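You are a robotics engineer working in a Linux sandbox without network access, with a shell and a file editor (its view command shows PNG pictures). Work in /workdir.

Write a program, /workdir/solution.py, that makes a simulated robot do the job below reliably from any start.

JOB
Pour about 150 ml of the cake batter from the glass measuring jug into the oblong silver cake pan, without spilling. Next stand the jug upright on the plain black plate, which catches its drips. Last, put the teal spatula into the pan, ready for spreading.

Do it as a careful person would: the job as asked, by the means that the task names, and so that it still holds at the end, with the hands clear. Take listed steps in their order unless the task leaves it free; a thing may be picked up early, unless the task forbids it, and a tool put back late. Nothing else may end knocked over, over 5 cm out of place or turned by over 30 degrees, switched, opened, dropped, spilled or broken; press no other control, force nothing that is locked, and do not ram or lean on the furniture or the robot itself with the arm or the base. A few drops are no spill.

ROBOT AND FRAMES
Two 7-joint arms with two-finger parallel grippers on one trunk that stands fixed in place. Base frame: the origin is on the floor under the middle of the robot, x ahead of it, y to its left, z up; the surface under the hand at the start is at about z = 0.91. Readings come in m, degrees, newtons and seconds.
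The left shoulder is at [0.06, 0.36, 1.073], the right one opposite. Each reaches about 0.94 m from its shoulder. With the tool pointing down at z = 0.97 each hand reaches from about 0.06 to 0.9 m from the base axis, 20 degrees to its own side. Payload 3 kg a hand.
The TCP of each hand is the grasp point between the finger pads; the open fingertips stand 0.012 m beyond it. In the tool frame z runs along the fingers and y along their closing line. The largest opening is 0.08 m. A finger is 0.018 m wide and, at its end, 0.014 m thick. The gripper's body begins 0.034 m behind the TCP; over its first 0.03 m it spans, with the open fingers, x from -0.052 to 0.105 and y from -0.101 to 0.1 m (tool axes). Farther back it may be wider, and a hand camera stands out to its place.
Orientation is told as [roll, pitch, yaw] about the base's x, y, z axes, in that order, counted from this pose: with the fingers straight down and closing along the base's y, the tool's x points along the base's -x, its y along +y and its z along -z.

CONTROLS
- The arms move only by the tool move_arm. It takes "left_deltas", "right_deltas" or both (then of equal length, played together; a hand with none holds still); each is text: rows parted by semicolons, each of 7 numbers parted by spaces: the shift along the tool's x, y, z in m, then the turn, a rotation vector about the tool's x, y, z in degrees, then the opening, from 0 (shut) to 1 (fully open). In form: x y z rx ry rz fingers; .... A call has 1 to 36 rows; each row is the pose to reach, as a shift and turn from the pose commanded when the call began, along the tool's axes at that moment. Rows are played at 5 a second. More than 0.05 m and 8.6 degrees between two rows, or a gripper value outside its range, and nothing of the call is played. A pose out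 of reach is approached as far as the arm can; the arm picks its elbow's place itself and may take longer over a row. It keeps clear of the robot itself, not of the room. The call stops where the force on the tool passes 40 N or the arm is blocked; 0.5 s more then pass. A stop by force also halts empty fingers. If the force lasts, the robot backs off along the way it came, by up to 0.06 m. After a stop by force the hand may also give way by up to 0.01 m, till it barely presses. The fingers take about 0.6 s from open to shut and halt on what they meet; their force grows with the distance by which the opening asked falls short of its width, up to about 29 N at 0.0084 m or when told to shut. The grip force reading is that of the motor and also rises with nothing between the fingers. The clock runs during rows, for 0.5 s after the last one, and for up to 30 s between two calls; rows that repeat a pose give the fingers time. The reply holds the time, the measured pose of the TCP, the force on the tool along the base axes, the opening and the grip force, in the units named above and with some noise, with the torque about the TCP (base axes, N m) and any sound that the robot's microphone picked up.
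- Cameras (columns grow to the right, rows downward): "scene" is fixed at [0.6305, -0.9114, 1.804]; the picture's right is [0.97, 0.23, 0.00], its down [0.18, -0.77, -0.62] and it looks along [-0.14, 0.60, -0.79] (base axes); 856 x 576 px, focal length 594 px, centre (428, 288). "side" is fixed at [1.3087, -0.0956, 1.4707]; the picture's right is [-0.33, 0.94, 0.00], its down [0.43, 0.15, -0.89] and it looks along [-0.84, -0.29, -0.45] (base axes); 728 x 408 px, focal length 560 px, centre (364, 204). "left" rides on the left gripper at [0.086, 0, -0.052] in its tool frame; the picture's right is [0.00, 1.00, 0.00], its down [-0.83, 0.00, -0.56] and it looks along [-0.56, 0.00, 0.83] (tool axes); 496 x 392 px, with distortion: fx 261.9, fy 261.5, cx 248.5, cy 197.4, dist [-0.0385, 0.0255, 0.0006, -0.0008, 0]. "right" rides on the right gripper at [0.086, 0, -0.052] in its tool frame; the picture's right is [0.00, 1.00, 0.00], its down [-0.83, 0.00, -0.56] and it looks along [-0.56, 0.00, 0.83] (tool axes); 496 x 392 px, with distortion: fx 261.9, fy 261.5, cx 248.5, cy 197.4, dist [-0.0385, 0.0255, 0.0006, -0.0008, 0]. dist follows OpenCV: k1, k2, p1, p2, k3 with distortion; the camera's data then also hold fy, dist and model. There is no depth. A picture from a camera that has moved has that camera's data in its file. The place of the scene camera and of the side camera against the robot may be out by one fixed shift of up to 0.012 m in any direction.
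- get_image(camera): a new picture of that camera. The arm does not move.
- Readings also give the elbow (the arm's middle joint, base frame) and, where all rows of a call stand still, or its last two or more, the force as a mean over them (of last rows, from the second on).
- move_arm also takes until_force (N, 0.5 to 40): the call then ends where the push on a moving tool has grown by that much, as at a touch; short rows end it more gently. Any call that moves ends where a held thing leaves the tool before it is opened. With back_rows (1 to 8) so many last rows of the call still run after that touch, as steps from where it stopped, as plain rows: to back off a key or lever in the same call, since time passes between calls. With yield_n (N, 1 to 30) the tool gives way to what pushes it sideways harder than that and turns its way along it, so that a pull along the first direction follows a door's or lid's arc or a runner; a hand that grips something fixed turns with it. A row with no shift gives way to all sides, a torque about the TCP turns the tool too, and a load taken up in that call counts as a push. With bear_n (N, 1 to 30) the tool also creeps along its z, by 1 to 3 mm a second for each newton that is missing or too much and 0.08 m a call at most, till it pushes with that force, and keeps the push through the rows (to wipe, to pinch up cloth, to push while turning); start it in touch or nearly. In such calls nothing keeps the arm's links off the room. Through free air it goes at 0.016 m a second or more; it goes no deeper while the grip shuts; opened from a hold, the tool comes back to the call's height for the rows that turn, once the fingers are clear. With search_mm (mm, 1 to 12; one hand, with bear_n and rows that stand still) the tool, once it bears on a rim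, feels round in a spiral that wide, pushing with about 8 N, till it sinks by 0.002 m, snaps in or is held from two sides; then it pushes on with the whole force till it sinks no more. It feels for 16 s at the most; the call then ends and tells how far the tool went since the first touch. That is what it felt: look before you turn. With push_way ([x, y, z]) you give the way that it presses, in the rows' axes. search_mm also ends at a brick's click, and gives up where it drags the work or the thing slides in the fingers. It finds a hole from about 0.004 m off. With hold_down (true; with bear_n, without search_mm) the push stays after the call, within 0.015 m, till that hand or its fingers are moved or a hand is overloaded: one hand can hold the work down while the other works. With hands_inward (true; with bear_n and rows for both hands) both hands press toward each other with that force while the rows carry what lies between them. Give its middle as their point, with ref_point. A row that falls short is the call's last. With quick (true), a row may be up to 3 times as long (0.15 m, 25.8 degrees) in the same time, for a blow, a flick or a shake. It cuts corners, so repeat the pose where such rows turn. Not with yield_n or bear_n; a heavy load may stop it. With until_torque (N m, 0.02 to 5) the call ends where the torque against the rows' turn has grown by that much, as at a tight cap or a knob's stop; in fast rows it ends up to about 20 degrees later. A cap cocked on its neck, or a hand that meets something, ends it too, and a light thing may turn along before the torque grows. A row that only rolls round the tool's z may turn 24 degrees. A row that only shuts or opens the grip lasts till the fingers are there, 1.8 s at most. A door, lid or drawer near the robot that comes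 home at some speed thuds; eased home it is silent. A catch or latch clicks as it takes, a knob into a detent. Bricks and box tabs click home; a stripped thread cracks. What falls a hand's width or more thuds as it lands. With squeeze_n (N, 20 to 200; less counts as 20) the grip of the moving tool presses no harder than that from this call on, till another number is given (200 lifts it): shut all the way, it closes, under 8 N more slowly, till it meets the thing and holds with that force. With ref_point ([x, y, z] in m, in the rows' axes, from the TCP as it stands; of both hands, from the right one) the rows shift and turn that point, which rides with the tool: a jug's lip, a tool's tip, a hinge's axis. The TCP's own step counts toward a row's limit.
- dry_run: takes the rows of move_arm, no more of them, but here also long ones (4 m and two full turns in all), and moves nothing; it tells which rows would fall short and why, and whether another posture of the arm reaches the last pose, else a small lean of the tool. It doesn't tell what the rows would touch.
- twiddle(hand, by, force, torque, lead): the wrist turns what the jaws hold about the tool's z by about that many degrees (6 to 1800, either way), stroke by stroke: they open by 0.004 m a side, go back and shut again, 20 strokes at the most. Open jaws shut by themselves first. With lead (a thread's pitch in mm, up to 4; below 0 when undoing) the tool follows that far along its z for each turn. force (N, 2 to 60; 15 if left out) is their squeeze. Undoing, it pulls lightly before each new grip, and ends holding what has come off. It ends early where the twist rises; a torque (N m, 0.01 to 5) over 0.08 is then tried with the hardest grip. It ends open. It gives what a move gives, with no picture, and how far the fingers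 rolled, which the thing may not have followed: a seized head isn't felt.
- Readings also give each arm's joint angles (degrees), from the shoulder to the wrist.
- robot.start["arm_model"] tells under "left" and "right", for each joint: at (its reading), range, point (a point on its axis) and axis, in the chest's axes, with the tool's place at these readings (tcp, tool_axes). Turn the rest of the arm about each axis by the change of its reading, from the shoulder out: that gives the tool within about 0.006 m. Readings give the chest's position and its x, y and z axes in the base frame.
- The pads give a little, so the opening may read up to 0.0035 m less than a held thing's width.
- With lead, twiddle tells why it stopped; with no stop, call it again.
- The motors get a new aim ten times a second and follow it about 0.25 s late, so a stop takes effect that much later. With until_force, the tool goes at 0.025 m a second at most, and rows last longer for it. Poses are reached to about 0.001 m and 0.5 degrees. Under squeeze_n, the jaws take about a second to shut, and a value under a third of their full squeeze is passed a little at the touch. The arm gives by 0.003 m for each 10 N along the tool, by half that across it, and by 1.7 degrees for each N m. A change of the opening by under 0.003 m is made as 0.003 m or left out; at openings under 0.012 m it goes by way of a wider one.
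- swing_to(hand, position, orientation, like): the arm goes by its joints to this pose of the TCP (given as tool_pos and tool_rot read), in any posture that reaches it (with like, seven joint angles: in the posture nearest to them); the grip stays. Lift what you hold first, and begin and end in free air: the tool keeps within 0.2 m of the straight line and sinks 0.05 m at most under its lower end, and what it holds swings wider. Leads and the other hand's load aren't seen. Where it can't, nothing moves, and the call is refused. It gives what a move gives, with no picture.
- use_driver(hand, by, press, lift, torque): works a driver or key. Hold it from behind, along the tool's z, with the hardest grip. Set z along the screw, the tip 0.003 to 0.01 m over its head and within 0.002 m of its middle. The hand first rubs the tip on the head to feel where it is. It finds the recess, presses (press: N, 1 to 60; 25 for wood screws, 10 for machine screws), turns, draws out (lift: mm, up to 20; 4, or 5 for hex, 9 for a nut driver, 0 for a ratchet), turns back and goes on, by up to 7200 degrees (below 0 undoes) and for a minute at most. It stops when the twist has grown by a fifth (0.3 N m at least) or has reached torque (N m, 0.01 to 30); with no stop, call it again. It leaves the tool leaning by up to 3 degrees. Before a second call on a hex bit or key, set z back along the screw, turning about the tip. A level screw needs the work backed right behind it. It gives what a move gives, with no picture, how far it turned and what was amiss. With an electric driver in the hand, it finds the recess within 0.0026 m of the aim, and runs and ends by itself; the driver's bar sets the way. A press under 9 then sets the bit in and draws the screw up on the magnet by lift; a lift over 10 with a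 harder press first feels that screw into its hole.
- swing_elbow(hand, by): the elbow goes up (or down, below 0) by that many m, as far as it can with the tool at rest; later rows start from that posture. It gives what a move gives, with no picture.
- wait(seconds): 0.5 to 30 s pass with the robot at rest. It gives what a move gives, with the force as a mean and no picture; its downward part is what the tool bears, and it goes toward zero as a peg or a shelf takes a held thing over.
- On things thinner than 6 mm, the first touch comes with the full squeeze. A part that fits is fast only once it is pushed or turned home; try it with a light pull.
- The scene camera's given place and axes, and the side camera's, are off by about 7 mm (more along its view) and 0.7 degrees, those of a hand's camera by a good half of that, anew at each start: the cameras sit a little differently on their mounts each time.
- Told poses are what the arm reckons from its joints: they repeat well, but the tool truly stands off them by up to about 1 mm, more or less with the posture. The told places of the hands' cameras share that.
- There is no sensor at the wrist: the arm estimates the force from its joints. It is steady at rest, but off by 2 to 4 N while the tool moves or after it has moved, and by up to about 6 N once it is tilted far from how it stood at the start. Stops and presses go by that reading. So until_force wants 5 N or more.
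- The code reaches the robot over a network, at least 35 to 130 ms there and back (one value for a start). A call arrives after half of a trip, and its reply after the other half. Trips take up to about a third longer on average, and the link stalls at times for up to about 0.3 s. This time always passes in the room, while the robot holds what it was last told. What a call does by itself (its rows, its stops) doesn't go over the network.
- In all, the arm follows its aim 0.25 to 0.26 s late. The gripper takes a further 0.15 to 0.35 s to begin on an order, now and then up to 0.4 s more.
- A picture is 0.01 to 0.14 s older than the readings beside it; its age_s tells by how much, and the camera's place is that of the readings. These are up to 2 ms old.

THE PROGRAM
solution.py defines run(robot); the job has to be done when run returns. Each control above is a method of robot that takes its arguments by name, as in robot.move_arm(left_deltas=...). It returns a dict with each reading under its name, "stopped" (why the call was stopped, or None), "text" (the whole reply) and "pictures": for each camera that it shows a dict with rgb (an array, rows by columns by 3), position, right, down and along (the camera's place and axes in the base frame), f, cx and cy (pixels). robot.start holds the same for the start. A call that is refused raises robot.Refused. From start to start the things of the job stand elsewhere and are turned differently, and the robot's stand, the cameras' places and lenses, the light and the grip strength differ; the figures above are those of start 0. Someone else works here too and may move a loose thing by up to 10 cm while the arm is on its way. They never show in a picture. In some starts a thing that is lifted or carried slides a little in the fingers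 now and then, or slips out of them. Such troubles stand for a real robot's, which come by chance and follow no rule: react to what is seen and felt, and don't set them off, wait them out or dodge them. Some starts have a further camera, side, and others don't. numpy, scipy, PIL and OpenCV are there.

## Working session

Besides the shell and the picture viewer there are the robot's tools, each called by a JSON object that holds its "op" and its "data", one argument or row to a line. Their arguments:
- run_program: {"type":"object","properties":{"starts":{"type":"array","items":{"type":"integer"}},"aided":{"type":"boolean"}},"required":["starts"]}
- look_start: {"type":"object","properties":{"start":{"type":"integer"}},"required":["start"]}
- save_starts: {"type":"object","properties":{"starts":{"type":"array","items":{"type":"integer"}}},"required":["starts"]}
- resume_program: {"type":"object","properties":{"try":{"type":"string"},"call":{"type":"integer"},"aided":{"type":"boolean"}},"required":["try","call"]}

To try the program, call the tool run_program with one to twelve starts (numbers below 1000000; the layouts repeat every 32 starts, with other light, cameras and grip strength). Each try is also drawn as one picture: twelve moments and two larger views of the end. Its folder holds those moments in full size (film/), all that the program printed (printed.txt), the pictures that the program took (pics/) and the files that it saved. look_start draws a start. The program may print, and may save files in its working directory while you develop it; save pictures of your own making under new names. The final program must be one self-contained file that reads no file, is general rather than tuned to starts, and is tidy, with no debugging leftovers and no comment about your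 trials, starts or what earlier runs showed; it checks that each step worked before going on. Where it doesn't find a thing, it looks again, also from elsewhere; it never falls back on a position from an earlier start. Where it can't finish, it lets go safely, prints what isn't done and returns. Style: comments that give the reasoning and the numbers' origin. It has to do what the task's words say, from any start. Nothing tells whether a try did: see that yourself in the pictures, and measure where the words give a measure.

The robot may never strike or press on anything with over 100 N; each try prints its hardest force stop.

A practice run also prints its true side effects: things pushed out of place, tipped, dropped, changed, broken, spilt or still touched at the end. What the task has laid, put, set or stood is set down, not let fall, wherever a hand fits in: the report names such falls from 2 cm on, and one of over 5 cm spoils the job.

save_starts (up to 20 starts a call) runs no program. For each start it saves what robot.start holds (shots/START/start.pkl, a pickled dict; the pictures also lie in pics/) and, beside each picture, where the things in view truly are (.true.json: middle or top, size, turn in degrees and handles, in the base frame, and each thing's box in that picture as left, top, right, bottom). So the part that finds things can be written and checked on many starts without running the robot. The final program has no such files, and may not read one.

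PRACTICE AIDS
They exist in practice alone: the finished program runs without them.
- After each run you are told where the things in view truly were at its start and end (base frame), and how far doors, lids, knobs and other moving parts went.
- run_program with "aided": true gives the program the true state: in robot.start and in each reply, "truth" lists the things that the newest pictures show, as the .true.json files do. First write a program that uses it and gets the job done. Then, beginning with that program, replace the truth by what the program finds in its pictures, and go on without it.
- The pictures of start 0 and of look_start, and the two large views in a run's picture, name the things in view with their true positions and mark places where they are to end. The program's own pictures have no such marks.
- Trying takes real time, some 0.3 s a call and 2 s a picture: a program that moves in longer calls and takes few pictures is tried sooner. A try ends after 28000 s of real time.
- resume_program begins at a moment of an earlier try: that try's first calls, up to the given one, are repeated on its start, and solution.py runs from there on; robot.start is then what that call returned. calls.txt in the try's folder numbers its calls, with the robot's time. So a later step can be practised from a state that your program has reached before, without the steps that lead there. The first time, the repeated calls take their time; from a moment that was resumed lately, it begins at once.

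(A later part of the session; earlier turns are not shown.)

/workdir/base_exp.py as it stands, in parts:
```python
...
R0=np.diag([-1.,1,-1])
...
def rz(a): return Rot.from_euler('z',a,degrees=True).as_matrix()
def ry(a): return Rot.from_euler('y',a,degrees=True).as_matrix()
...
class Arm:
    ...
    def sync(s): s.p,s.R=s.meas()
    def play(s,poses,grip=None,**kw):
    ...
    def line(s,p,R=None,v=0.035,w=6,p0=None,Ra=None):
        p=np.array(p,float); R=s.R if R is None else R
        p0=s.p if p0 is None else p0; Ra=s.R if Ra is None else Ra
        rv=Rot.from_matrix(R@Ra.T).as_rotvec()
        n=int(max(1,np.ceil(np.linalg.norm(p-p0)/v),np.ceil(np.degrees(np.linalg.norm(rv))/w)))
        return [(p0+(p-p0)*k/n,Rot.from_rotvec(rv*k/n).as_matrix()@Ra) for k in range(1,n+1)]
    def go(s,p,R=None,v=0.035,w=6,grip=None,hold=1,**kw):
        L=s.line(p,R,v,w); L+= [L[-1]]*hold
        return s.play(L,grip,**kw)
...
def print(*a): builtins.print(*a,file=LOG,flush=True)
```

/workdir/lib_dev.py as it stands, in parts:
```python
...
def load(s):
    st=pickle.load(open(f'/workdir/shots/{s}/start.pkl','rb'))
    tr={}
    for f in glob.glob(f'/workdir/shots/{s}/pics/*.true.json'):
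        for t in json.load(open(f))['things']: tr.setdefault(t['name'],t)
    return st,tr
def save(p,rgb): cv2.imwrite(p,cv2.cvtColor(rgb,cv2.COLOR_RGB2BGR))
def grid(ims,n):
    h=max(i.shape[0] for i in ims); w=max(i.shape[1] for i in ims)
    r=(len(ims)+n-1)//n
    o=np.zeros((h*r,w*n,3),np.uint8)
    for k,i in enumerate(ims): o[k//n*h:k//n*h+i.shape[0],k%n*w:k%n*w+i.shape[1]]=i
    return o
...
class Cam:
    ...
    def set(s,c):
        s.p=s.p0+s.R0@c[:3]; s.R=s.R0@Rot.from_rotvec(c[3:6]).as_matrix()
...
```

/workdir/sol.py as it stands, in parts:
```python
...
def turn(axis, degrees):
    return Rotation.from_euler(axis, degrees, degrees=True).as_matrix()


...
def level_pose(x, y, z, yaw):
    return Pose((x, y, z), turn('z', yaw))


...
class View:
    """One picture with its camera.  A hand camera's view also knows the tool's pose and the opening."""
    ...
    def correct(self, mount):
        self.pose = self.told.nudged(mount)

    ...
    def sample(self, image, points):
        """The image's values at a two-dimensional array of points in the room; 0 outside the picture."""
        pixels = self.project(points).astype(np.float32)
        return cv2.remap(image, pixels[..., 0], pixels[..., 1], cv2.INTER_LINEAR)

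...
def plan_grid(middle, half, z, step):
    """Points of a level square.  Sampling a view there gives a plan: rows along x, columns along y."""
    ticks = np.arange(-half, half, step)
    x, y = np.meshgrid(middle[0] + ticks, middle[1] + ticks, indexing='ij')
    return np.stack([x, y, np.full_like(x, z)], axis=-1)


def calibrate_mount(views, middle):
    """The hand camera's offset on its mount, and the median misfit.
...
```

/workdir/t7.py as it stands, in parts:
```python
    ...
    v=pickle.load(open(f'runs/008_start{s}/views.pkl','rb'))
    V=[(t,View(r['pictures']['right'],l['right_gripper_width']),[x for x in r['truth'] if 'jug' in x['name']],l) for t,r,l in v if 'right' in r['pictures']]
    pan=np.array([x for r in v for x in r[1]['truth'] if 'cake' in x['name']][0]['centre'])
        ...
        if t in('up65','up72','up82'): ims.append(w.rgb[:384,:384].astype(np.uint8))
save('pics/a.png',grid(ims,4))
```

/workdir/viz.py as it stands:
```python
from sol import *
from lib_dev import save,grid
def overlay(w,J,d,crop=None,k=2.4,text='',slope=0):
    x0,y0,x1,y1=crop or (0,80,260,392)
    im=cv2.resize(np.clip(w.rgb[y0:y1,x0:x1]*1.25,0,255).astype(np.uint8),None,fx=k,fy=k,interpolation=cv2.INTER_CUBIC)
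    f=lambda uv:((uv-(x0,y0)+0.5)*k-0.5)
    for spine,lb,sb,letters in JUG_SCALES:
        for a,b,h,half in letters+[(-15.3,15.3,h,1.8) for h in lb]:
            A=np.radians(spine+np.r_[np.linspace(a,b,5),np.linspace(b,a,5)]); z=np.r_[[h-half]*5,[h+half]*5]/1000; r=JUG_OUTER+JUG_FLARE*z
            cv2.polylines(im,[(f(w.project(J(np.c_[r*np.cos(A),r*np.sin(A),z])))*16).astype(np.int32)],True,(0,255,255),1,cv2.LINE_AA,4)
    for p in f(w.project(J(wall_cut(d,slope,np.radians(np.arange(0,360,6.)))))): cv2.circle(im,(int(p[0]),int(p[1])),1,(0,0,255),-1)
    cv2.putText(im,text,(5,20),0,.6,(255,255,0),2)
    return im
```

```bash
cd /workdir; cat runs/010_start0/log.txt | cut -c1-1200; cat > t3.py <<'E'
import pickle
from viz import *
ims=[]
for s in (0,2,5):
  v=pickle.load(open(f'runs/010_start{s}/views.pkl','rb'))
  for t,r,l in v:
    for cam in r['pictures']:
        im=r['pictures'][cam]['rgb'].copy()
        cv2.putText(im,f'{s} {t}',(5,20),0,.7,(255,255,0),2); ims.append(im)
save('pics/a.png',grid(ims[:12],3))
E
python t3.py
```

```text
survey 5.1 [0.5953, -0.33, 1.3354] [0.0, 19.9, 0.0] F [-1.6, 0.7, 1.8] T [-0.08, -0.18, 0.0] w 0.08 0.0 q [5.5, 26.0, -5.3, 38.7, 3.4, 135.3, 2.3]
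pan 7.0 [0.6263, -0.2146, 1.2472] [0.0, 27.8, -0.2] F [-1.7, 0.5, 0.4] T [-0.11, -0.05, -0.1] w 0.08 0.0 q [10.5, 41.1, 3.2, 28.4, 6.2, 137.6, 17.1]
plate 10.0 [0.6568, -0.5173, 1.2069] [-0.2, 7.9, -0.3] F [-2.4, 0.9, 0.2] T [-0.25, -0.17, 0.13] w 0.08 0.1 q [-11.4, 17.0, -3.3, 74.5, -1.2, 96.2, -14.4]
spatula 12.7 [0.3862, -0.4777, 1.14] [0.0, 27.7, -0.1] F [-2.0, 0.0, -0.1] T [-0.06, -0.07, -0.08] w 0.08 0.1 q [-11.3, -20.1, -3.6, 127.3, -7.9, 99.7, -13.7]
survey2 14.8 [0.5389, -0.483, 1.2743] [0.0, 7.9, 0.0] F [-1.3, 0.2, -0.3] T [-0.08, -0.17, -0.05] w 0.08 0.0 q [-9.9, -5.1, -3.4, 93.0, -2.1, 99.7, -13.5]
watch 17.7 [0.3725, -0.1144, 1.1945] [-0.1, -10.0, -20.1] F [-0.4, 3.1, 0.0] T [-0.25, -0.07, -0.1] w 0.08 0.0 q [41.2, -4.4, 16.7, 107.4, -5.1, 68.8, 39.3]
{'stopped': None, 'text': 'every row is in reach', 'every row is in reach': '', 'truth': [{'name': 'glass measuring jug', 'centre': [0.545, -0.444, 0.965], 'size': [0.176, 0.124, 0.111], 'yaw': -96.0, 'tilt': 0, 'foot_top_z': [0.91, 1.021]}, {'name': 'oblong cake pan', 'centre': [0.615, -0.182, 0.953], 'size': [0.241, 0.34, 0.058], 'yaw': 93.0, 'tilt': 0, 'foot_top_z': [0.924, 0.982]}, {'name': 'side plate', 'centre': [0.738, -0.484, 0.92], 'size': [0.2, 0.197, 0.02], 'yaw': -96.0, 'tilt': 0, 'foot_top_z': [0.91, 0.93]}, {'name': 'teal spatula', 'centre': [0.367, -0.445, 0.915], 'size': [0.311, 0.058, 0.011], 'yaw': 89.0, 'tilt': 1, 'foot_top_z': [0.909, 0.922]}, {'name': 'hand mixer speed slider', 'centre': [0.405, -0.693, 1.065], 'handles': [[0.405, -0.693, 1.066]], 'moves': 'slides', 'axis': [-1.0, -0.08, 0.0], 'now': 0.0, 'shut_open': [0.0, 0.012]}, {'name': 'beater eject button', 'centre': [0.374, -0.695, 1.064], 'moves': 'slides', 'axis': [0.0, 0.0, -1.0], 'now': -0.0, 'shut_open': [0.0, 0.004]}, {'name':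 'hand mixer', 'centre': [0.37, -0.704, 0.985], 'size': [0.104, 0.198, 0.15], 'yaw': 94.0, 'tilt': 0, 'foot_top_z': [0.91, 1.061], 'handles': [[0.348, -0.697, 1.043]]}, {'nam
{'stopped': None, 'text': 'every row is in reach', 'every row is in reach': '', 'truth': [{'name': 'glass measuring jug', 'centre': [0.545, -0.444, 0.965], 'size': [0.176, 0.124, 0.111], 'yaw': -96.0, 'tilt': 0, 'foot_top_z': [0.91, 1.021]}, {'name': 'oblong cake pan', 'centre': [0.615, -0.182, 0.953], 'size': [0.241, 0.34, 0.058], 'yaw': 93.0, 'tilt': 0, 'foot_top_z': [0.924, 0.982]}, {'name': 'side plate', 'centre': [0.738, -0.484, 0.92], 'size': [0.2, 0.197, 0.02], 'yaw': -96.0, 'tilt': 0, 'foot_top_z': [0.91, 0.93]}, {'name': 'teal spatula', 'centre': [0.367, -0.445, 0.915], 'size': [0.311, 0.058, 0.011], 'yaw': 89.0, 'tilt': 1, 'foot_top_z': [0.909, 0.922]}, {'name': 'hand mixer speed slider', 'centre': [0.405, -0.693, 1.065], 'handles': [[0.405, -0.693, 1.066]], 'moves': 'slides', 'axis': [-1.0, -0.08, 0.0], 'now': 0.0, 'shut_open': [0.0, 0.012]}, {'name': 'beater eject button', 'centre': [0.374, -0.695, 1.064], 'moves': 'slides', 'axis': [0.0, 0.0, -1.0], 'now': -0.0, 'shut_open': [0.0, 0.004]}, {'name': 'hand mixer', 'centre': [0.37, -0.704, 0.985], 'size': [0.104, 0.198, 0.15], 'yaw': 94.0, 'tilt': 0, 'foot_top_z': [0.91, 1.061], 'handles': [[0.348, -0.697, 1.043]]}, {'nam
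{'stopped': None, 'text': 'right hand would fall short: row 3, 4, 5 (row 3: the arm is stretched; short by 0.044 m and 0.0 degrees; another posture of the arm reaches the last pose)', 'right hand would fall short': 'row 3, 4, 5 (row 3: the arm is stretched; short by 0.044 m and 0.0 degrees; another posture of the arm reaches the last pose)', 'truth': [{'name': 'glass measuring jug', 'centre': [0.545, -0.444, 0.965], 'size': [0.176, 0.124, 0.111], 'yaw': -96.0, 'tilt': 0, 'foot_top_z': [0.91, 1.021]}, {'name': 'oblong cake pan', 'centre': [0.615, -0.182, 0.953], 'size': [0.241, 0.34, 0.058], 'yaw': 93.0, 'tilt': 0, 'foot_top_z': [0.924, 0.982]}, {'name': 'side plate', 'centre': [0.738, -0.484, 0.92], 'size': [0.2, 0.197, 0.02], 'yaw': -96.0, 'tilt': 0, 'foot_top_z': [0.91, 0.93]}, {'name': 'teal spatula', 'centre': [0.367, -0.445, 0.915], 'size': [0.311, 0.058, 0.011], 'yaw': 89.0, 'tilt': 1, 'foot_top_z': [0.909, 0.922]}, {'name': 'hand mixer speed slider', 'centre': [0.405, -0.693, 1.065], 'handles': [[0.405, -0.693, 1.066]], 'moves': 'slides', 'axis': [-1.0, -0.08, 0.0], 'now': 0.0, 'shut_open': [0.0, 0.012]}, {'name': 'beater eject button', 'centre': [0.374, -0.695, 1.064], 'mov
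time: 21.3
left_tool_pos: [0.3729, -0.114, 1.195]
left_tool_rot: [-0.2, -10.1, -20.1]
left_wrist_force: [-0.5, 1.4, -0.7]
left_ft_torque: [-0.04, -0.11, -0.1]
left_gripper_width: 0.08
left_grip_force: 0.1
left_joint angles: [41.2, -4.4, 16.6, 107.5, -5.1, 68.8, 39.3]
left_elbow: [0.0849, 0.306, 1.394]
right_tool_pos: [0.7333, -0.4446, 1.277]
right_tool_rot: [0.2, -0.1, 0.1]
right_wrist_force: [-1.1, 0.5, -0.3]
right_ft_torque: [0.03, -0.03, -0.11]
right_gripper_width: 0.08
right_grip_force: 0.0
right_joint angles: [-6.9, 41.7, -1.1, 24.6, 1.0, 113.6, -7.4]
right_elbow: [0.3302, -0.394, 1.2539]
right hand out of reach, approached as far as the arm can: row 1 (row 1: the arm is stretched; short by 0.033 m and 0.0 degrees)
right joints allow a turn about the tool's z of: [130.0, -200.0]
chest position: [0.0001, 0.0, 1.0731]
chest axes: [[1.0, 0.0, 0.0], [0.0, 1.0, 0.0], [0.0, 0.0, 1.0]]
time: 24.4
left_tool_pos: [0.3727, -0.1139, 1.195]
left_tool_rot: [-0.2, -10.1, -20.1]
left_wrist_force: [0.7, 1.7, -0.8]
left_ft_torque: [-0.04, 0.02, -0.09]
left_gripper_width: 0.08
left_grip_force: 0.0
left_joint angles: [41.2, -4.4, 16.6, 107.5, -5.1, 68.8, 39.3]
left_elbow: [0.0849, 0.306, 1.394]
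right_tool_pos: [0.4329, -0.4438, 1.277]
right_tool_rot: [0.0, -0.2, 0.1]
right_wrist_force: [-0.8, 1.9, 0.1]
right_ft_torque: [-0.17, 0.14, -0.02]
right_gripper_width: 0.08
right_grip_force: 0.0
right_joint angles: [-8.7, -30.1, -2.8, 118.1, -1.4, 91.8, -11.3]
right_elbow: [-0.027, -0.3511, 1.388]
right joints allow a turn about the tool's z of: [160.0, -280.0]
chest position: [-0.0001, 0.0, 1.0731]
chest axes: [[1.0, -0.0001, 0.0001], [0.0001, 1.0, 0.0], [-0.0001, 0.0, 1.0]]
```

View /workdir/pics/a.png

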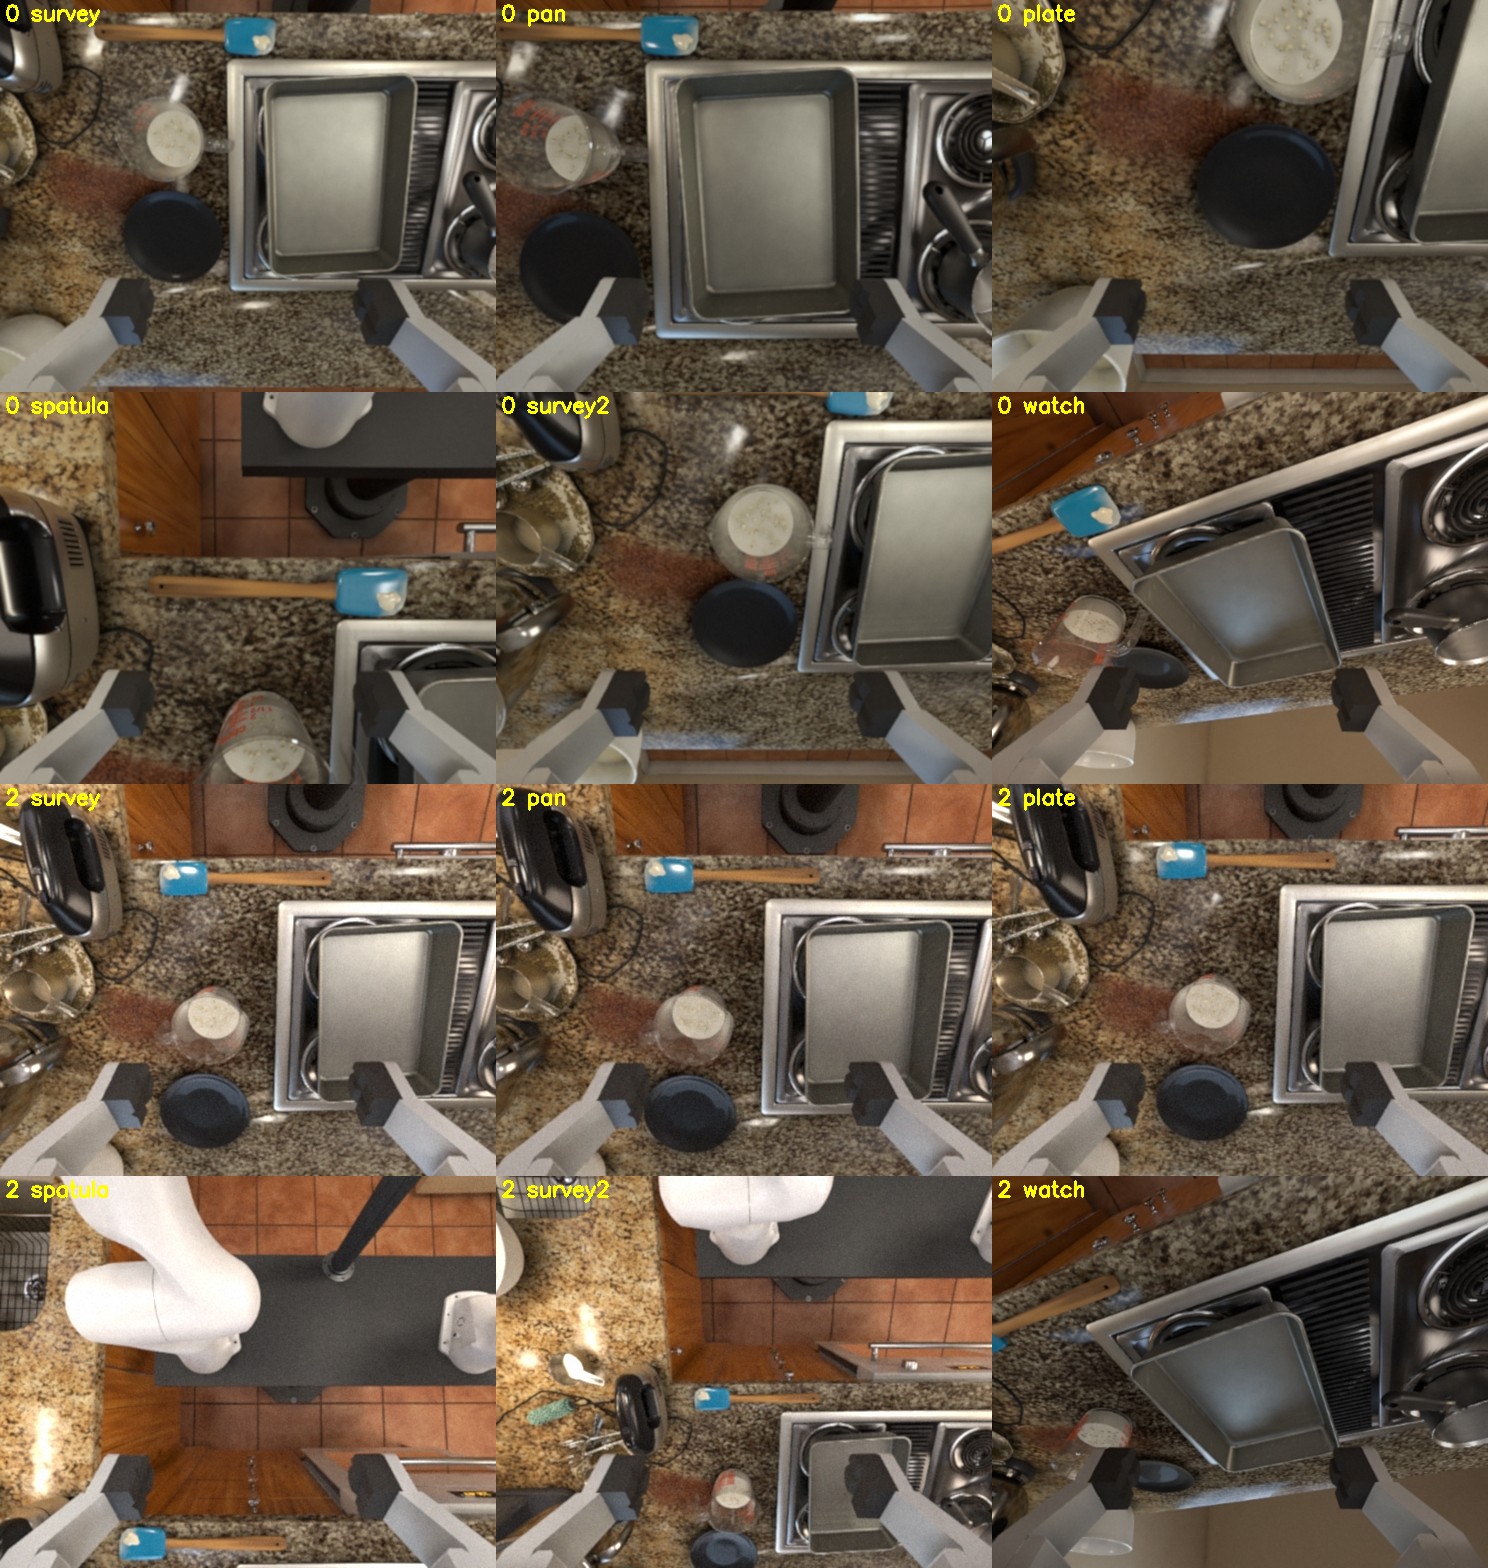

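```bash
cd /workdir; cat > t8.py <<'E'
import pickle
from viz import *
ims=[]
for s in (3,):
    v=pickle.load(open(f'runs/008_start{s}/views.pkl','rb'))
    V=[(t,View(r['pictures']['right'],l['right_gripper_width']),[x for x in r['truth'] if 'jug' in x['name']],l) for t,r,l in v if 'right' in r['pictures']]
    pan=np.array([x for r in v for x in r[1]['truth'] if 'cake' in x['name']][0]['centre'])
    looks=[x[1] for x in V if x[0]=='look0']; j=V[0][2][0]
    mount,e=calibrate_mount(looks,j['centre'])
    for x in V: x[1].correct(mount)
    P=level_pose(*pan[:2],0,3)
    for w in (V[-1][1],V[-2][1]):
      for z in (0.981,0.9265):
        G=P(plan_grid((0,0),0.19,z,0.0005))[:,100:-100]
        im=np.clip(w.sample(w.rgb,G)*1.3,0,255).astype(np.uint8)
        for k in range(0,760,20): cv2.line(im,(0,k),(12 if (k-380)%100==0 else 5,k),(255,255,0)); cv2.line(im,(275,k),(285 if (k-380)%100 else 295,k),(255,255,0))
        for k in range(0,560,20): cv2.line(im,(k,375),(k,385 if (k-280)%100 else 395),(255,255,0))
        ims.append(im)
save('pics/a.png',grid(ims,2))
E
python t8.py
```

```text
(no output)
```

View /workdir/pics/a.png

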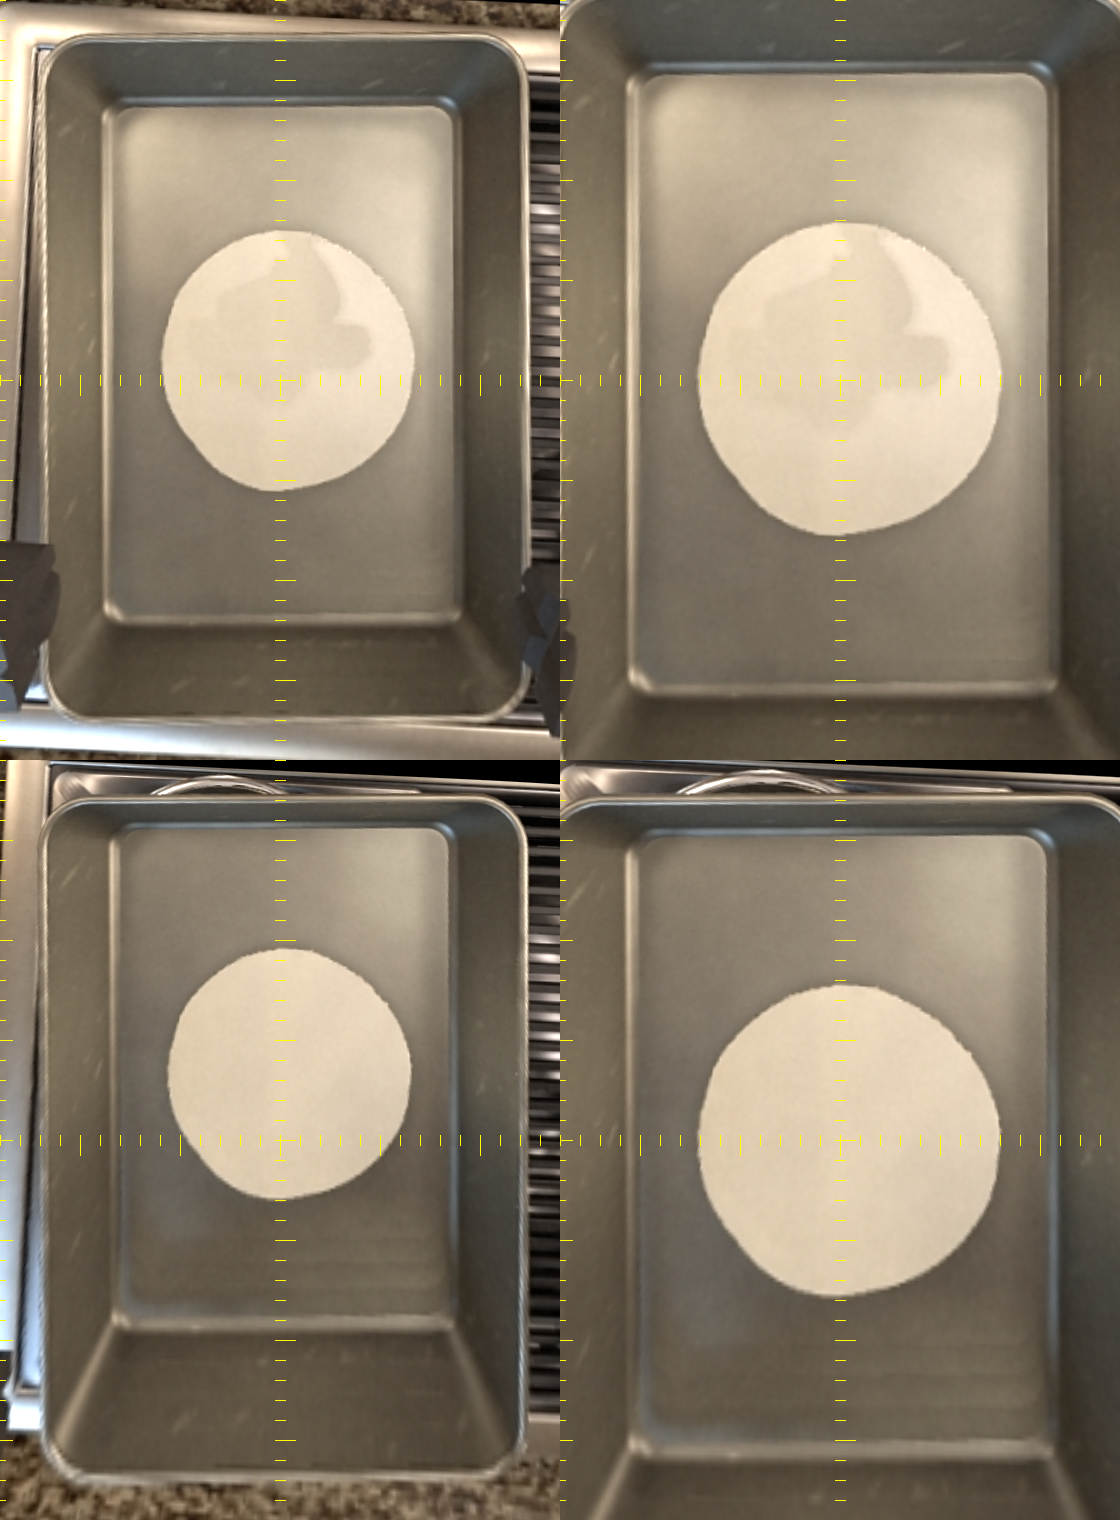

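```bash
cd /workdir; cat > t9.py <<'E'
from lib_dev import *
from sol import turn,wrap
def boxdist(P,t):
    R=turn('z',t['yaw'])[:2,:2]; q=np.abs((P-t['centre'][:2])@R)-np.array(t['size'][:2])/2
    return (np.linalg.norm(np.maximum(q,0),axis=1)+np.minimum(q.max(1),0)).min()
def rect(a,b,c,d): 
    x,y=np.meshgrid(np.linspace(a,b,15),np.linspace(c,d,15)); return np.c_[x.ravel(),y.ravel()]
names=set()
for s in range(20):
    st,tr=load(s); j=tr['glass measuring jug']; R=turn('z',j['yaw'])[:2,:2]; ax=j['centre'][:2]+R@[0.0168,0]
    pan=tr['oblong cake pan']; pl=tr['side plate']
    names|={(k,) for k in tr}
    o='%2d yaw %4d jug %s rel %s plate rel %s d %.3f'%(s,j['yaw'],np.round(ax,2),np.round(ax-pan['centre'][:2],2),np.round(np.array(pl['centre'][:2])-pan['centre'][:2],2),np.hypot(pl['centre'][0]-0.06,pl['centre'][1]+.36))
    o+=' finger-pan %.3f'%boxdist(ax+rect(-0.15,-0.11,-.012,.012)@R.T,pan)
    for sg in (1,-1):
        B=np.r_[rect(-0.18,0.025,-0.035,0.035),rect(-0.11,-0.05,-0.12*sg,0)]@R.T+ax
        o+=' | %d:'%sg+' '.join('%s %.3f'%(n[:8],boxdist(B,tr[n])) for n in tr if n in('hand mixer',) or 'bowl' in n and 'size' in tr[n] and boxdist(B,tr[n])<0.1)
    print(o)
print(sorted(names))
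st,tr=load(0)
for k,t in tr.items():
    if 'size' in t: print(k,np.round(np.array(t['centre'])-np.r_[tr['oblong cake pan']['centre'][:2],0],3),t['size'],t['yaw'],t['foot_top_z'])
E
python t9.py
```

```text
 0 yaw  -96 jug [ 0.54 -0.46] rel [-0.07 -0.28] plate rel [ 0.12 -0.3 ] d 0.689 finger-pan 0.004 | 1:hand mix 0.168 | -1:hand mix 0.168
 1 yaw  -83 jug [ 0.64 -0.57] rel [-0.03 -0.39] plate rel [ 0.2 -0.3] d 0.818 finger-pan 0.119 | 1:hand mix 0.102 | -1:hand mix 0.102
 2 yaw  105 jug [ 0.71 -0.4 ] rel [-0.   -0.31] plate rel [ 0.24 -0.34] d 0.896 finger-pan 0.298 | 1:hand mix 0.148 | -1:hand mix 0.063
 3 yaw  -91 jug [ 0.6  -0.47] rel [-0.06 -0.34] plate rel [ 0.22 -0.37] d 0.841 finger-pan 0.066 | 1:hand mix 0.111 | -1:hand mix 0.111
 4 yaw  177 jug [ 0.57 -0.49] rel [-0.05 -0.4 ] plate rel [ 0.22 -0.39] d 0.782 finger-pan 0.280 | 1:hand mix 0.082 | -1:hand mix 0.082
 5 yaw -125 jug [ 0.58 -0.38] rel [-0.08 -0.3 ] plate rel [ 0.2  -0.31] d 0.809 finger-pan 0.045 | 1:hand mix 0.151 | -1:hand mix 0.151
 6 yaw  105 jug [ 0.53 -0.43] rel [-0.08 -0.29] plate rel [ 0.19 -0.32] d 0.755 finger-pan 0.274 | 1:hand mix 0.074 | -1:hand mix 0.033
 7 yaw  -89 jug [ 0.57 -0.48] rel [-0.09 -0.35] plate rel [ 0.12 -0.39] d 0.740 finger-pan 0.073 | 1:hand mix 0.090 | -1:hand mix 0.090
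 8 yaw   90 jug [ 0.66 -0.5 ] rel [-0.05 -0.32] plate rel [ 0.17 -0.3 ] d 0.831 finger-pan 0.305 | 1:hand mix 0.057 | -1:hand mix 0.032
 9 yaw   53 jug [ 0.61 -0.44] rel [-0.06 -0.26] plate rel [ 0.21 -0.36] d 0.836 finger-pan 0.215 | 1:hand mix 0.036 | -1:hand mix 0.036
10 yaw -152 jug [ 0.58 -0.43] rel [-0.09 -0.3 ] plate rel [ 0.24 -0.33] d 0.854 finger-pan 0.096 | 1:hand mix 0.136 | -1:hand mix 0.136
11 yaw   68 jug [ 0.52 -0.43] rel [-0.1 -0.3] plate rel [ 0.16 -0.31] d 0.716 finger-pan 0.266 | 1:hand mix -0.006 | -1:hand mix -0.006
12 yaw  -43 jug [ 0.59 -0.48] rel [-0.07 -0.3 ] plate rel [ 0.2 -0.3] d 0.811 finger-pan 0.056 | 1:hand mix 0.117 | -1:hand mix 0.145
13 yaw   15 jug [ 0.53 -0.48] rel [-0.08 -0.35] plate rel [ 0.17 -0.29] d 0.724 finger-pan 0.236 | 1:hand mix -0.013 | -1:hand mix 0.043
14 yaw   -7 jug [ 0.62 -0.42] rel [-0.05 -0.29] plate rel [ 0.22 -0.32] d 0.830 finger-pan 0.130 | 1:hand mix 0.068 | -1:hand mix 0.153
15 yaw   56 jug [ 0.59 -0.41] rel [-0.07 -0.27] plate rel [ 0.17 -0.32] d 0.784 finger-pan 0.230 | 1:hand mix 0.019 | -1:hand mix 0.019
16 yaw  -94 jug [ 0.62 -0.52] rel [-0.09 -0.34] plate rel [ 0.16 -0.33] d 0.827 finger-pan 0.065 | 1:hand mix 0.101 | -1:hand mix 0.101
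17 yaw   71 jug [ 0.57 -0.39] rel [-0.09 -0.26] plate rel [ 0.22 -0.29] d 0.825 finger-pan 0.233 | 1:hand mix 0.029 | -1:hand mix 0.029
18 yaw  -45 jug [ 0.59 -0.47] rel [-0.03 -0.34] plate rel [ 0.24 -0.31] d 0.797 finger-pan 0.094 | 1:hand mix 0.076 | -1:hand mix 0.142
19 yaw    9 jug [ 0.62 -0.37] rel [-0.04 -0.24] plate rel [ 0.21 -0.35] d 0.824 finger-pan 0.118 | 1:hand mix 0.087 | -1:hand mix 0.162
[('beater eject button',), ('clear bowl cover',), ('glass measuring jug',), ('hand mixer',), ('hand mixer cord',), ('hand mixer speed slider',), ('large measuring cup',), ('leaf-patterned plate',), ('measuring spoon',), ('milk pan',), ('oblong cake pan',), ('ornate teaspoon',), ('oven temperature dial',), ('side plate',), ('small measuring cup',), ('stand mixer whisk',), ('steel beater',), ('teal spatula',)]
glass measuring jug [-0.07  -0.262  0.965] [0.176, 0.124, 0.111] -96.0 [0.91, 1.021]
oblong cake pan [0.    0.    0.953] [0.241, 0.34, 0.058] 93.0 [0.924, 0.982]
side plate [ 0.123 -0.302  0.92 ] [0.2, 0.197, 0.02] -96.0 [0.91, 0.93]
teal spatula [-0.248 -0.263  0.915] [0.311, 0.058, 0.011] 89.0 [0.909, 0.922]
hand mixer [-0.245 -0.522  0.985] [0.104, 0.198, 0.15] 94.0 [0.91, 1.061]
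```

```bash
cd /workdir; cat base_exp.py > solution.py; cat >> solution.py <<'E'
def run(robot):
    a=Arm(robot,'right'); l=Arm(robot,'left')
    l.go([0.42,0.3,1.3])
    g=np.array([-0.076,0,0.077]); LIP=np.array([0.071,0,0.108])
    def pose(at,phi,sg,th):
        J=rz(phi)@ry(th); t=np.radians(th); G=ry(-6)@rz(90*sg)@R0
        lip=np.r_[at,1.06+max(0.0,0.108*np.cos(t)-0.025*np.sin(t))]
        return lip+J@(g-LIP),J@G
    yaw=0
    for sg,phi in ((1,-100),(1,-125),(-1,-130),(-1,-105)):
      for at in ((0.56,-0.18),(0.66,-0.08),(0.66,-0.18)):
        a.go([0.55,-0.2,1.2],rz(yaw)@R0); y1=phi+90*sg+(360 if sg<0 else 0)
        for y in np.linspace(yaw,y1,3): a.go(a.p,rz(y)@R0)
        yaw=y1
        a.go(*pose(at,phi,sg,0)); print(sg,phi,at); t0=0
        for th in (1,45,70,90,110):
            r=a.play([pose(at,phi,sg,t) for t in np.linspace(t0,th,12)[1:]]); t0=th
            bad=[x for x in r['text'].split('\n') if 'reach' in x or 'short' in x]
            print('   ',th,r['right_joint angles'],r['right_elbow'],bad)
            if bad: a.sync(); break
        a.go(*pose(at,phi,sg,t0/2)); a.sync(); a.go(*pose(at,phi,sg,0)); a.sync()
E
```

```text
(no output)
```

{"op": "run_program", "data": {
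  "starts": [2],
  "aided": true
}}

```text
start 2: the program ran to its end; ended at 332 s after 145 calls; force stops 0; side effects: none; picture: runs/011_start2/film.png
truly, at the start (base frame, m): glass measuring jug middle [0.719, -0.412, 0.965], turned 105.0 degrees; oblong cake pan middle [0.715, -0.082, 0.953], turned 93.0 degrees; side plate middle [0.953, -0.427, 0.92], turned -107.0 degrees; teal spatula middle [0.465, -0.331, 0.915], turned -90.0 degrees; hand mixer speed slider middle [0.505, -0.593, 1.065], slid to 0.0 (shut 0.0, open 0.012); beater eject button middle [0.474, -0.595, 1.064], slid to -0.0 (shut 0.0, open 0.004); hand mixer middle [0.47, -0.604, 0.985], turned 94.0 degrees; measuring spoon middle [0.566, -0.679, 0.929], turned -65.0 degrees
truly, at the end (base frame, m): glass measuring jug middle [0.719, -0.412, 0.965], turned 105.0 degrees; oblong cake pan middle [0.715, -0.082, 0.953], turned 93.0 degrees; side plate middle [0.953, -0.427, 0.92], turned -107.0 degrees; teal spatula middle [0.465, -0.331, 0.915], turned -90.0 degrees; milk pan middle [0.79, 0.215, 0.973], turned -135.0 degrees; top peninsula drawer middle [0.667, -0.235, 0.777], slid to 0.0 (shut 0.0, open 0.475); far left burner knob middle [0.585, 0.419, 0.926], turned to 0.0 degrees (shut 0.0, open 200.0)
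truly, parts that move: hand mixer speed slider slides from 0 (shut) to 12 (open) mm: 0 at the start, 0 to 0 on the way, 0 at the end; beater eject button slides from 0 (shut) to 4 (open) mm: -0 at the start, -0 to -0 on the way, -0 at the end; far left burner knob turns from 0 (shut) to 200 (open) degrees: 0 at the start, 0 to 0 on the way, 0 at the end; top peninsula drawer slides from 0 (shut) to 475 (open) mm: 0 at the start, 0 to 0 on the way, 0 at the end; oven temperature dial turns from 0 (shut) to 260 (open) degrees: 0 at the start, 0 to 0 on the way, 0 at the end; far right burner knob turns from 0 (shut) to 200 (open) degrees: 0 at the start, 0 to 0 on the way, 0 at the end; near right burner knob turns from 0 (shut) to 200 (open) degrees: 0 at the start, 0 to 0 on the way, 0 at the end
```

```bash
cd /workdir; cat runs/011_start2/log.txt | cut -c1-250
```

```text
1 -100 (0.56, -0.18)
    1 [15.8, 13.3, 19.3, 91.1, -7.9, 79.9, 46.4] [0.1961, -0.293, 1.3621] []
    45 [6.9, -4.6, 15.5, 113.1, 41.4, 55.5, 13.1] [0.1109, -0.332, 1.394] []
    70 [5.8, -9.7, 7.6, 124.4, 74.6, 60.0, -15.0] [0.0859, -0.3461, 1.3981] []
    90 [3.6, -10.4, 0.1, 131.2, 91.7, 74.9, -30.4] [0.084, -0.358, 1.399] []
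    110 [0.9, -6.4, -6.6, 136.2, 103.0, 95.0, -40.1] [0.106, -0.369, 1.3959] []
1 -100 (0.66, -0.08)
    1 [30.6, 48.4, 9.9, 34.4, -10.4, 100.7, 45.8] [0.3022, -0.2, 1.2221] []
    45 [7.1, 17.0, 22.6, 88.0, 30.0, 54.3, 24.3] [0.2199, -0.3078, 1.3529] []
    70 [-4.7, 9.6, 26.9, 103.3, 69.5, 51.2, -8.3] [0.1879, -0.333, 1.372] []
    90 [-11.8, 6.9, 25.5, 111.5, 93.7, 65.2, -28.0] [0.1771, -0.348, 1.3778] []
    110 [-17.1, 8.6, 23.2, 118.4, 108.6, 84.4, -39.5] [0.1859, -0.365, 1.3739] []
1 -100 (0.66, -0.18)
    1 [22.8, 33.0, 9.3, 61.0, -9.0, 89.9, 40.6] [0.2768, -0.2551, 1.2938] []
    45 [3.5, 13.0, 17.2, 92.2, 35.1, 59.3, 15.3] [0.2058, -0.327, 1.363] []
    70 [-5.5, 7.6, 17.7, 104.8, 68.9, 60.9, -11.8] [0.182, -0.3472, 1.3761] []
    90 [-11.7, 6.5, 15.4, 111.7, 89.3, 74.2, -27.3] [0.1769, -0.362, 1.3781] []
    110 [-17.0, 10.0, 13.2, 116.5, 102.8, 92.4, -36.6] [0.1941, -0.3808, 1.37] []
1 -125 (0.56, -0.18)
    1 [18.1, 22.7, 12.8, 77.0, -7.2, 86.0, 65.9] [0.241, -0.2819, 1.3329] []
    45 [9.5, -2.6, 13.7, 113.9, 33.0, 39.0, 37.5] [0.1219, -0.3301, 1.3921] []
    70 [13.6, -11.4, 7.4, 127.4, 83.5, 31.4, -8.0] [0.0751, -0.345, 1.3989] []
    90 [12.8, -18.0, 0.5, 137.5, 112.5, 46.0, -35.8] [0.041, -0.364, 1.399] []
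    110 [11.3, -20.8, -7.3, 148.6, 125.4, 68.9, -50.5] [0.027, -0.377, 1.3969] []
1 -125 (0.66, -0.08)
    1 [25.4, 46.8, 9.4, 35.5, -8.6, 101.6, 65.7] [0.3129, -0.2251, 1.23] []
    45 [7.9, 9.4, 18.4, 98.9, 26.0, 39.1, 44.5] [0.1838, -0.317, 1.3718] []
    70 [2.6, -0.1, 21.5, 114.3, 83.3, 28.0, -6.1] [0.134, -0.326, 1.389] []
    90 [-0.1, -7.5, 16.8, 125.3, 117.1, 44.0, -36.8] [0.0969, -0.336, 1.3971] []
    110 [-2.2, -10.5, 11.0, 137.7, 132.6, 69.3, -51.1] [0.0829, -0.345, 1.398] []
1 -125 (0.66, -0.18)
    1 [19.5, 47.8, 12.1, 35.3, -11.1, 101.6, 61.3] [0.3261, -0.247, 1.2262] []
    45 [-1.6, 11.4, 22.7, 97.1, 26.4, 42.0, 39.4] [0.1981, -0.3319, 1.3681] []
    70 [-9.4, 2.0, 26.5, 112.7, 79.4, 33.7, -6.5] [0.149, -0.3369, 1.3859] []
    90 [-12.8, -4.6, 22.0, 123.3, 110.9, 49.7, -34.1] [0.1171, -0.341, 1.394] []
    110 [-15.3, -6.5, 16.4, 134.3, 126.2, 73.3, -47.5] [0.1071, -0.3491, 1.3961] []
-1 -130 (0.56, -0.18)
    1 [18.3, 23.3, 11.2, 76.2, -6.4, 85.5, -110.7] [0.2439, -0.2819, 1.3312] []
    45 [10.3, -2.5, 12.8, 114.7, 30.0, 35.5, -136.3] [0.1219, -0.3299, 1.3919] []
    70 [16.2, -11.2, 6.5, 127.6, 86.5, 25.0, -187.8] [0.0759, -0.346, 1.399] []
    90 [-37.4, -29.0, 45.7, 140.4, 124.0, 57.7, -208.8] [0.014, -0.2509, 1.377] []
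    110 [-57.1, -45.7, 57.8, 154.5, 148.9, 90.3, -208.5] [0.0119, -0.158, 1.3251] []
-1 -130 (0.66, -0.08)
    1 [-130.4, -61.9, 98.6, 33.3, 64.9, 111.7, -126.4] [0.306, -0.1962, 1.2111] []
    45 [-88.5, -45.4, 86.1, 96.1, 81.0, 67.6, -153.7] [0.1361, -0.1369, 1.2991] []
    70 [-71.8, -36.6, 78.9, 116.6, 107.5, 53.9, -180.8] [0.082, -0.1681, 1.3361] []
    90 [-61.3, -34.0, 68.7, 130.1, 131.4, 61.6, -202.8] [0.0539, -0.1902, 1.3522] []
    110 [-64.5, -43.4, 68.8, 143.9, 154.9, 85.3, -208.7] [0.0451, -0.1511, 1.323] []
-1 -130 (0.66, -0.18)
    1 [-134.8, -62.9, 97.4, 34.5, 65.6, 111.3, -132.1] [0.3201, -0.2151, 1.208] []
    45 [-97.1, -46.4, 87.3, 94.1, 82.9, 72.3, -158.2] [0.17, -0.146, 1.2941] []
    70 [-82.7, -37.4, 81.2, 114.9, 107.2, 61.5, -183.3] [0.118, -0.1689, 1.3319] []
    90 [-72.9, -31.0, 72.3, 127.9, 126.7, 67.3, -203.5] [0.093, -0.2019, 1.357] []
    110 [-78.0, -39.8, 73.1, 140.9, 150.0, 92.5, -208.6] [0.0989, -0.1639, 1.3311] []
-1 -105 (0.56, -0.18)
    1 [-91.1, -63.0, 79.4, 84.1, 58.4, 103.2, -167.0] [0.1458, -0.0869, 1.23] []
    45 [-77.1, -48.4, 71.5, 109.6, 84.2, 89.3, -179.4] [0.0869, -0.1291, 1.3021] []
    70 [-70.5, -40.6, 66.4, 125.3, 101.3, 89.3, -194.3] [0.071, -0.1641, 1.3339] []
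    90 [-68.4, -31.9, 62.1, 134.3, 111.4, 96.2, -206.0] [0.0782, -0.208, 1.3621] []
    110 [-83.1, -35.5, 70.3, 142.3, 129.3, 119.0, -208.9] [0.1179, -0.1911, 1.3458] []
-1 -105 (0.66, -0.08)
    1 [-127.9, -67.4, 84.2, 28.9, 79.5, 115.2, -145.8] [0.3021, -0.183, 1.2018] []
    45 [-96.7, -53.2, 84.7, 87.1, 92.7, 89.8, -170.2] [0.1712, -0.1231, 1.269] []
    70 [-89.7, -44.0, 85.0, 106.7, 109.4, 86.3, -187.5] [0.141, -0.145, 1.3051] []
    90 [-89.1, -35.2, 86.2, 117.9, 121.6, 92.1, -200.5] [0.14, -0.1812, 1.334] []
    110 [-95.2, -30.1, 91.0, 126.4, 133.9, 105.5, -208.8] [0.1561, -0.2089, 1.346] []
-1 -105 (0.66, -0.18)
    1 [-119.0, -64.8, 88.1, 50.5, 66.0, 109.1, -159.4] [0.27, -0.151, 1.21] []
    45 [-101.8, -50.0, 86.4, 88.4, 89.0, 91.6, -176.0] [0.189, -0.1432, 1.2801] []
    70 [-97.6, -40.1, 87.4, 106.0, 104.4, 89.8, -191.7] [0.1682, -0.1722, 1.317] []
    90 [-100.6, -31.6, 90.6, 115.3, 115.1, 96.5, -202.7] [0.172, -0.2122, 1.342] []
    110 [-110.2, -29.4, 97.3, 122.6, 128.4, 111.3, -208.6] [0.1929, -0.2341, 1.3431] []
```

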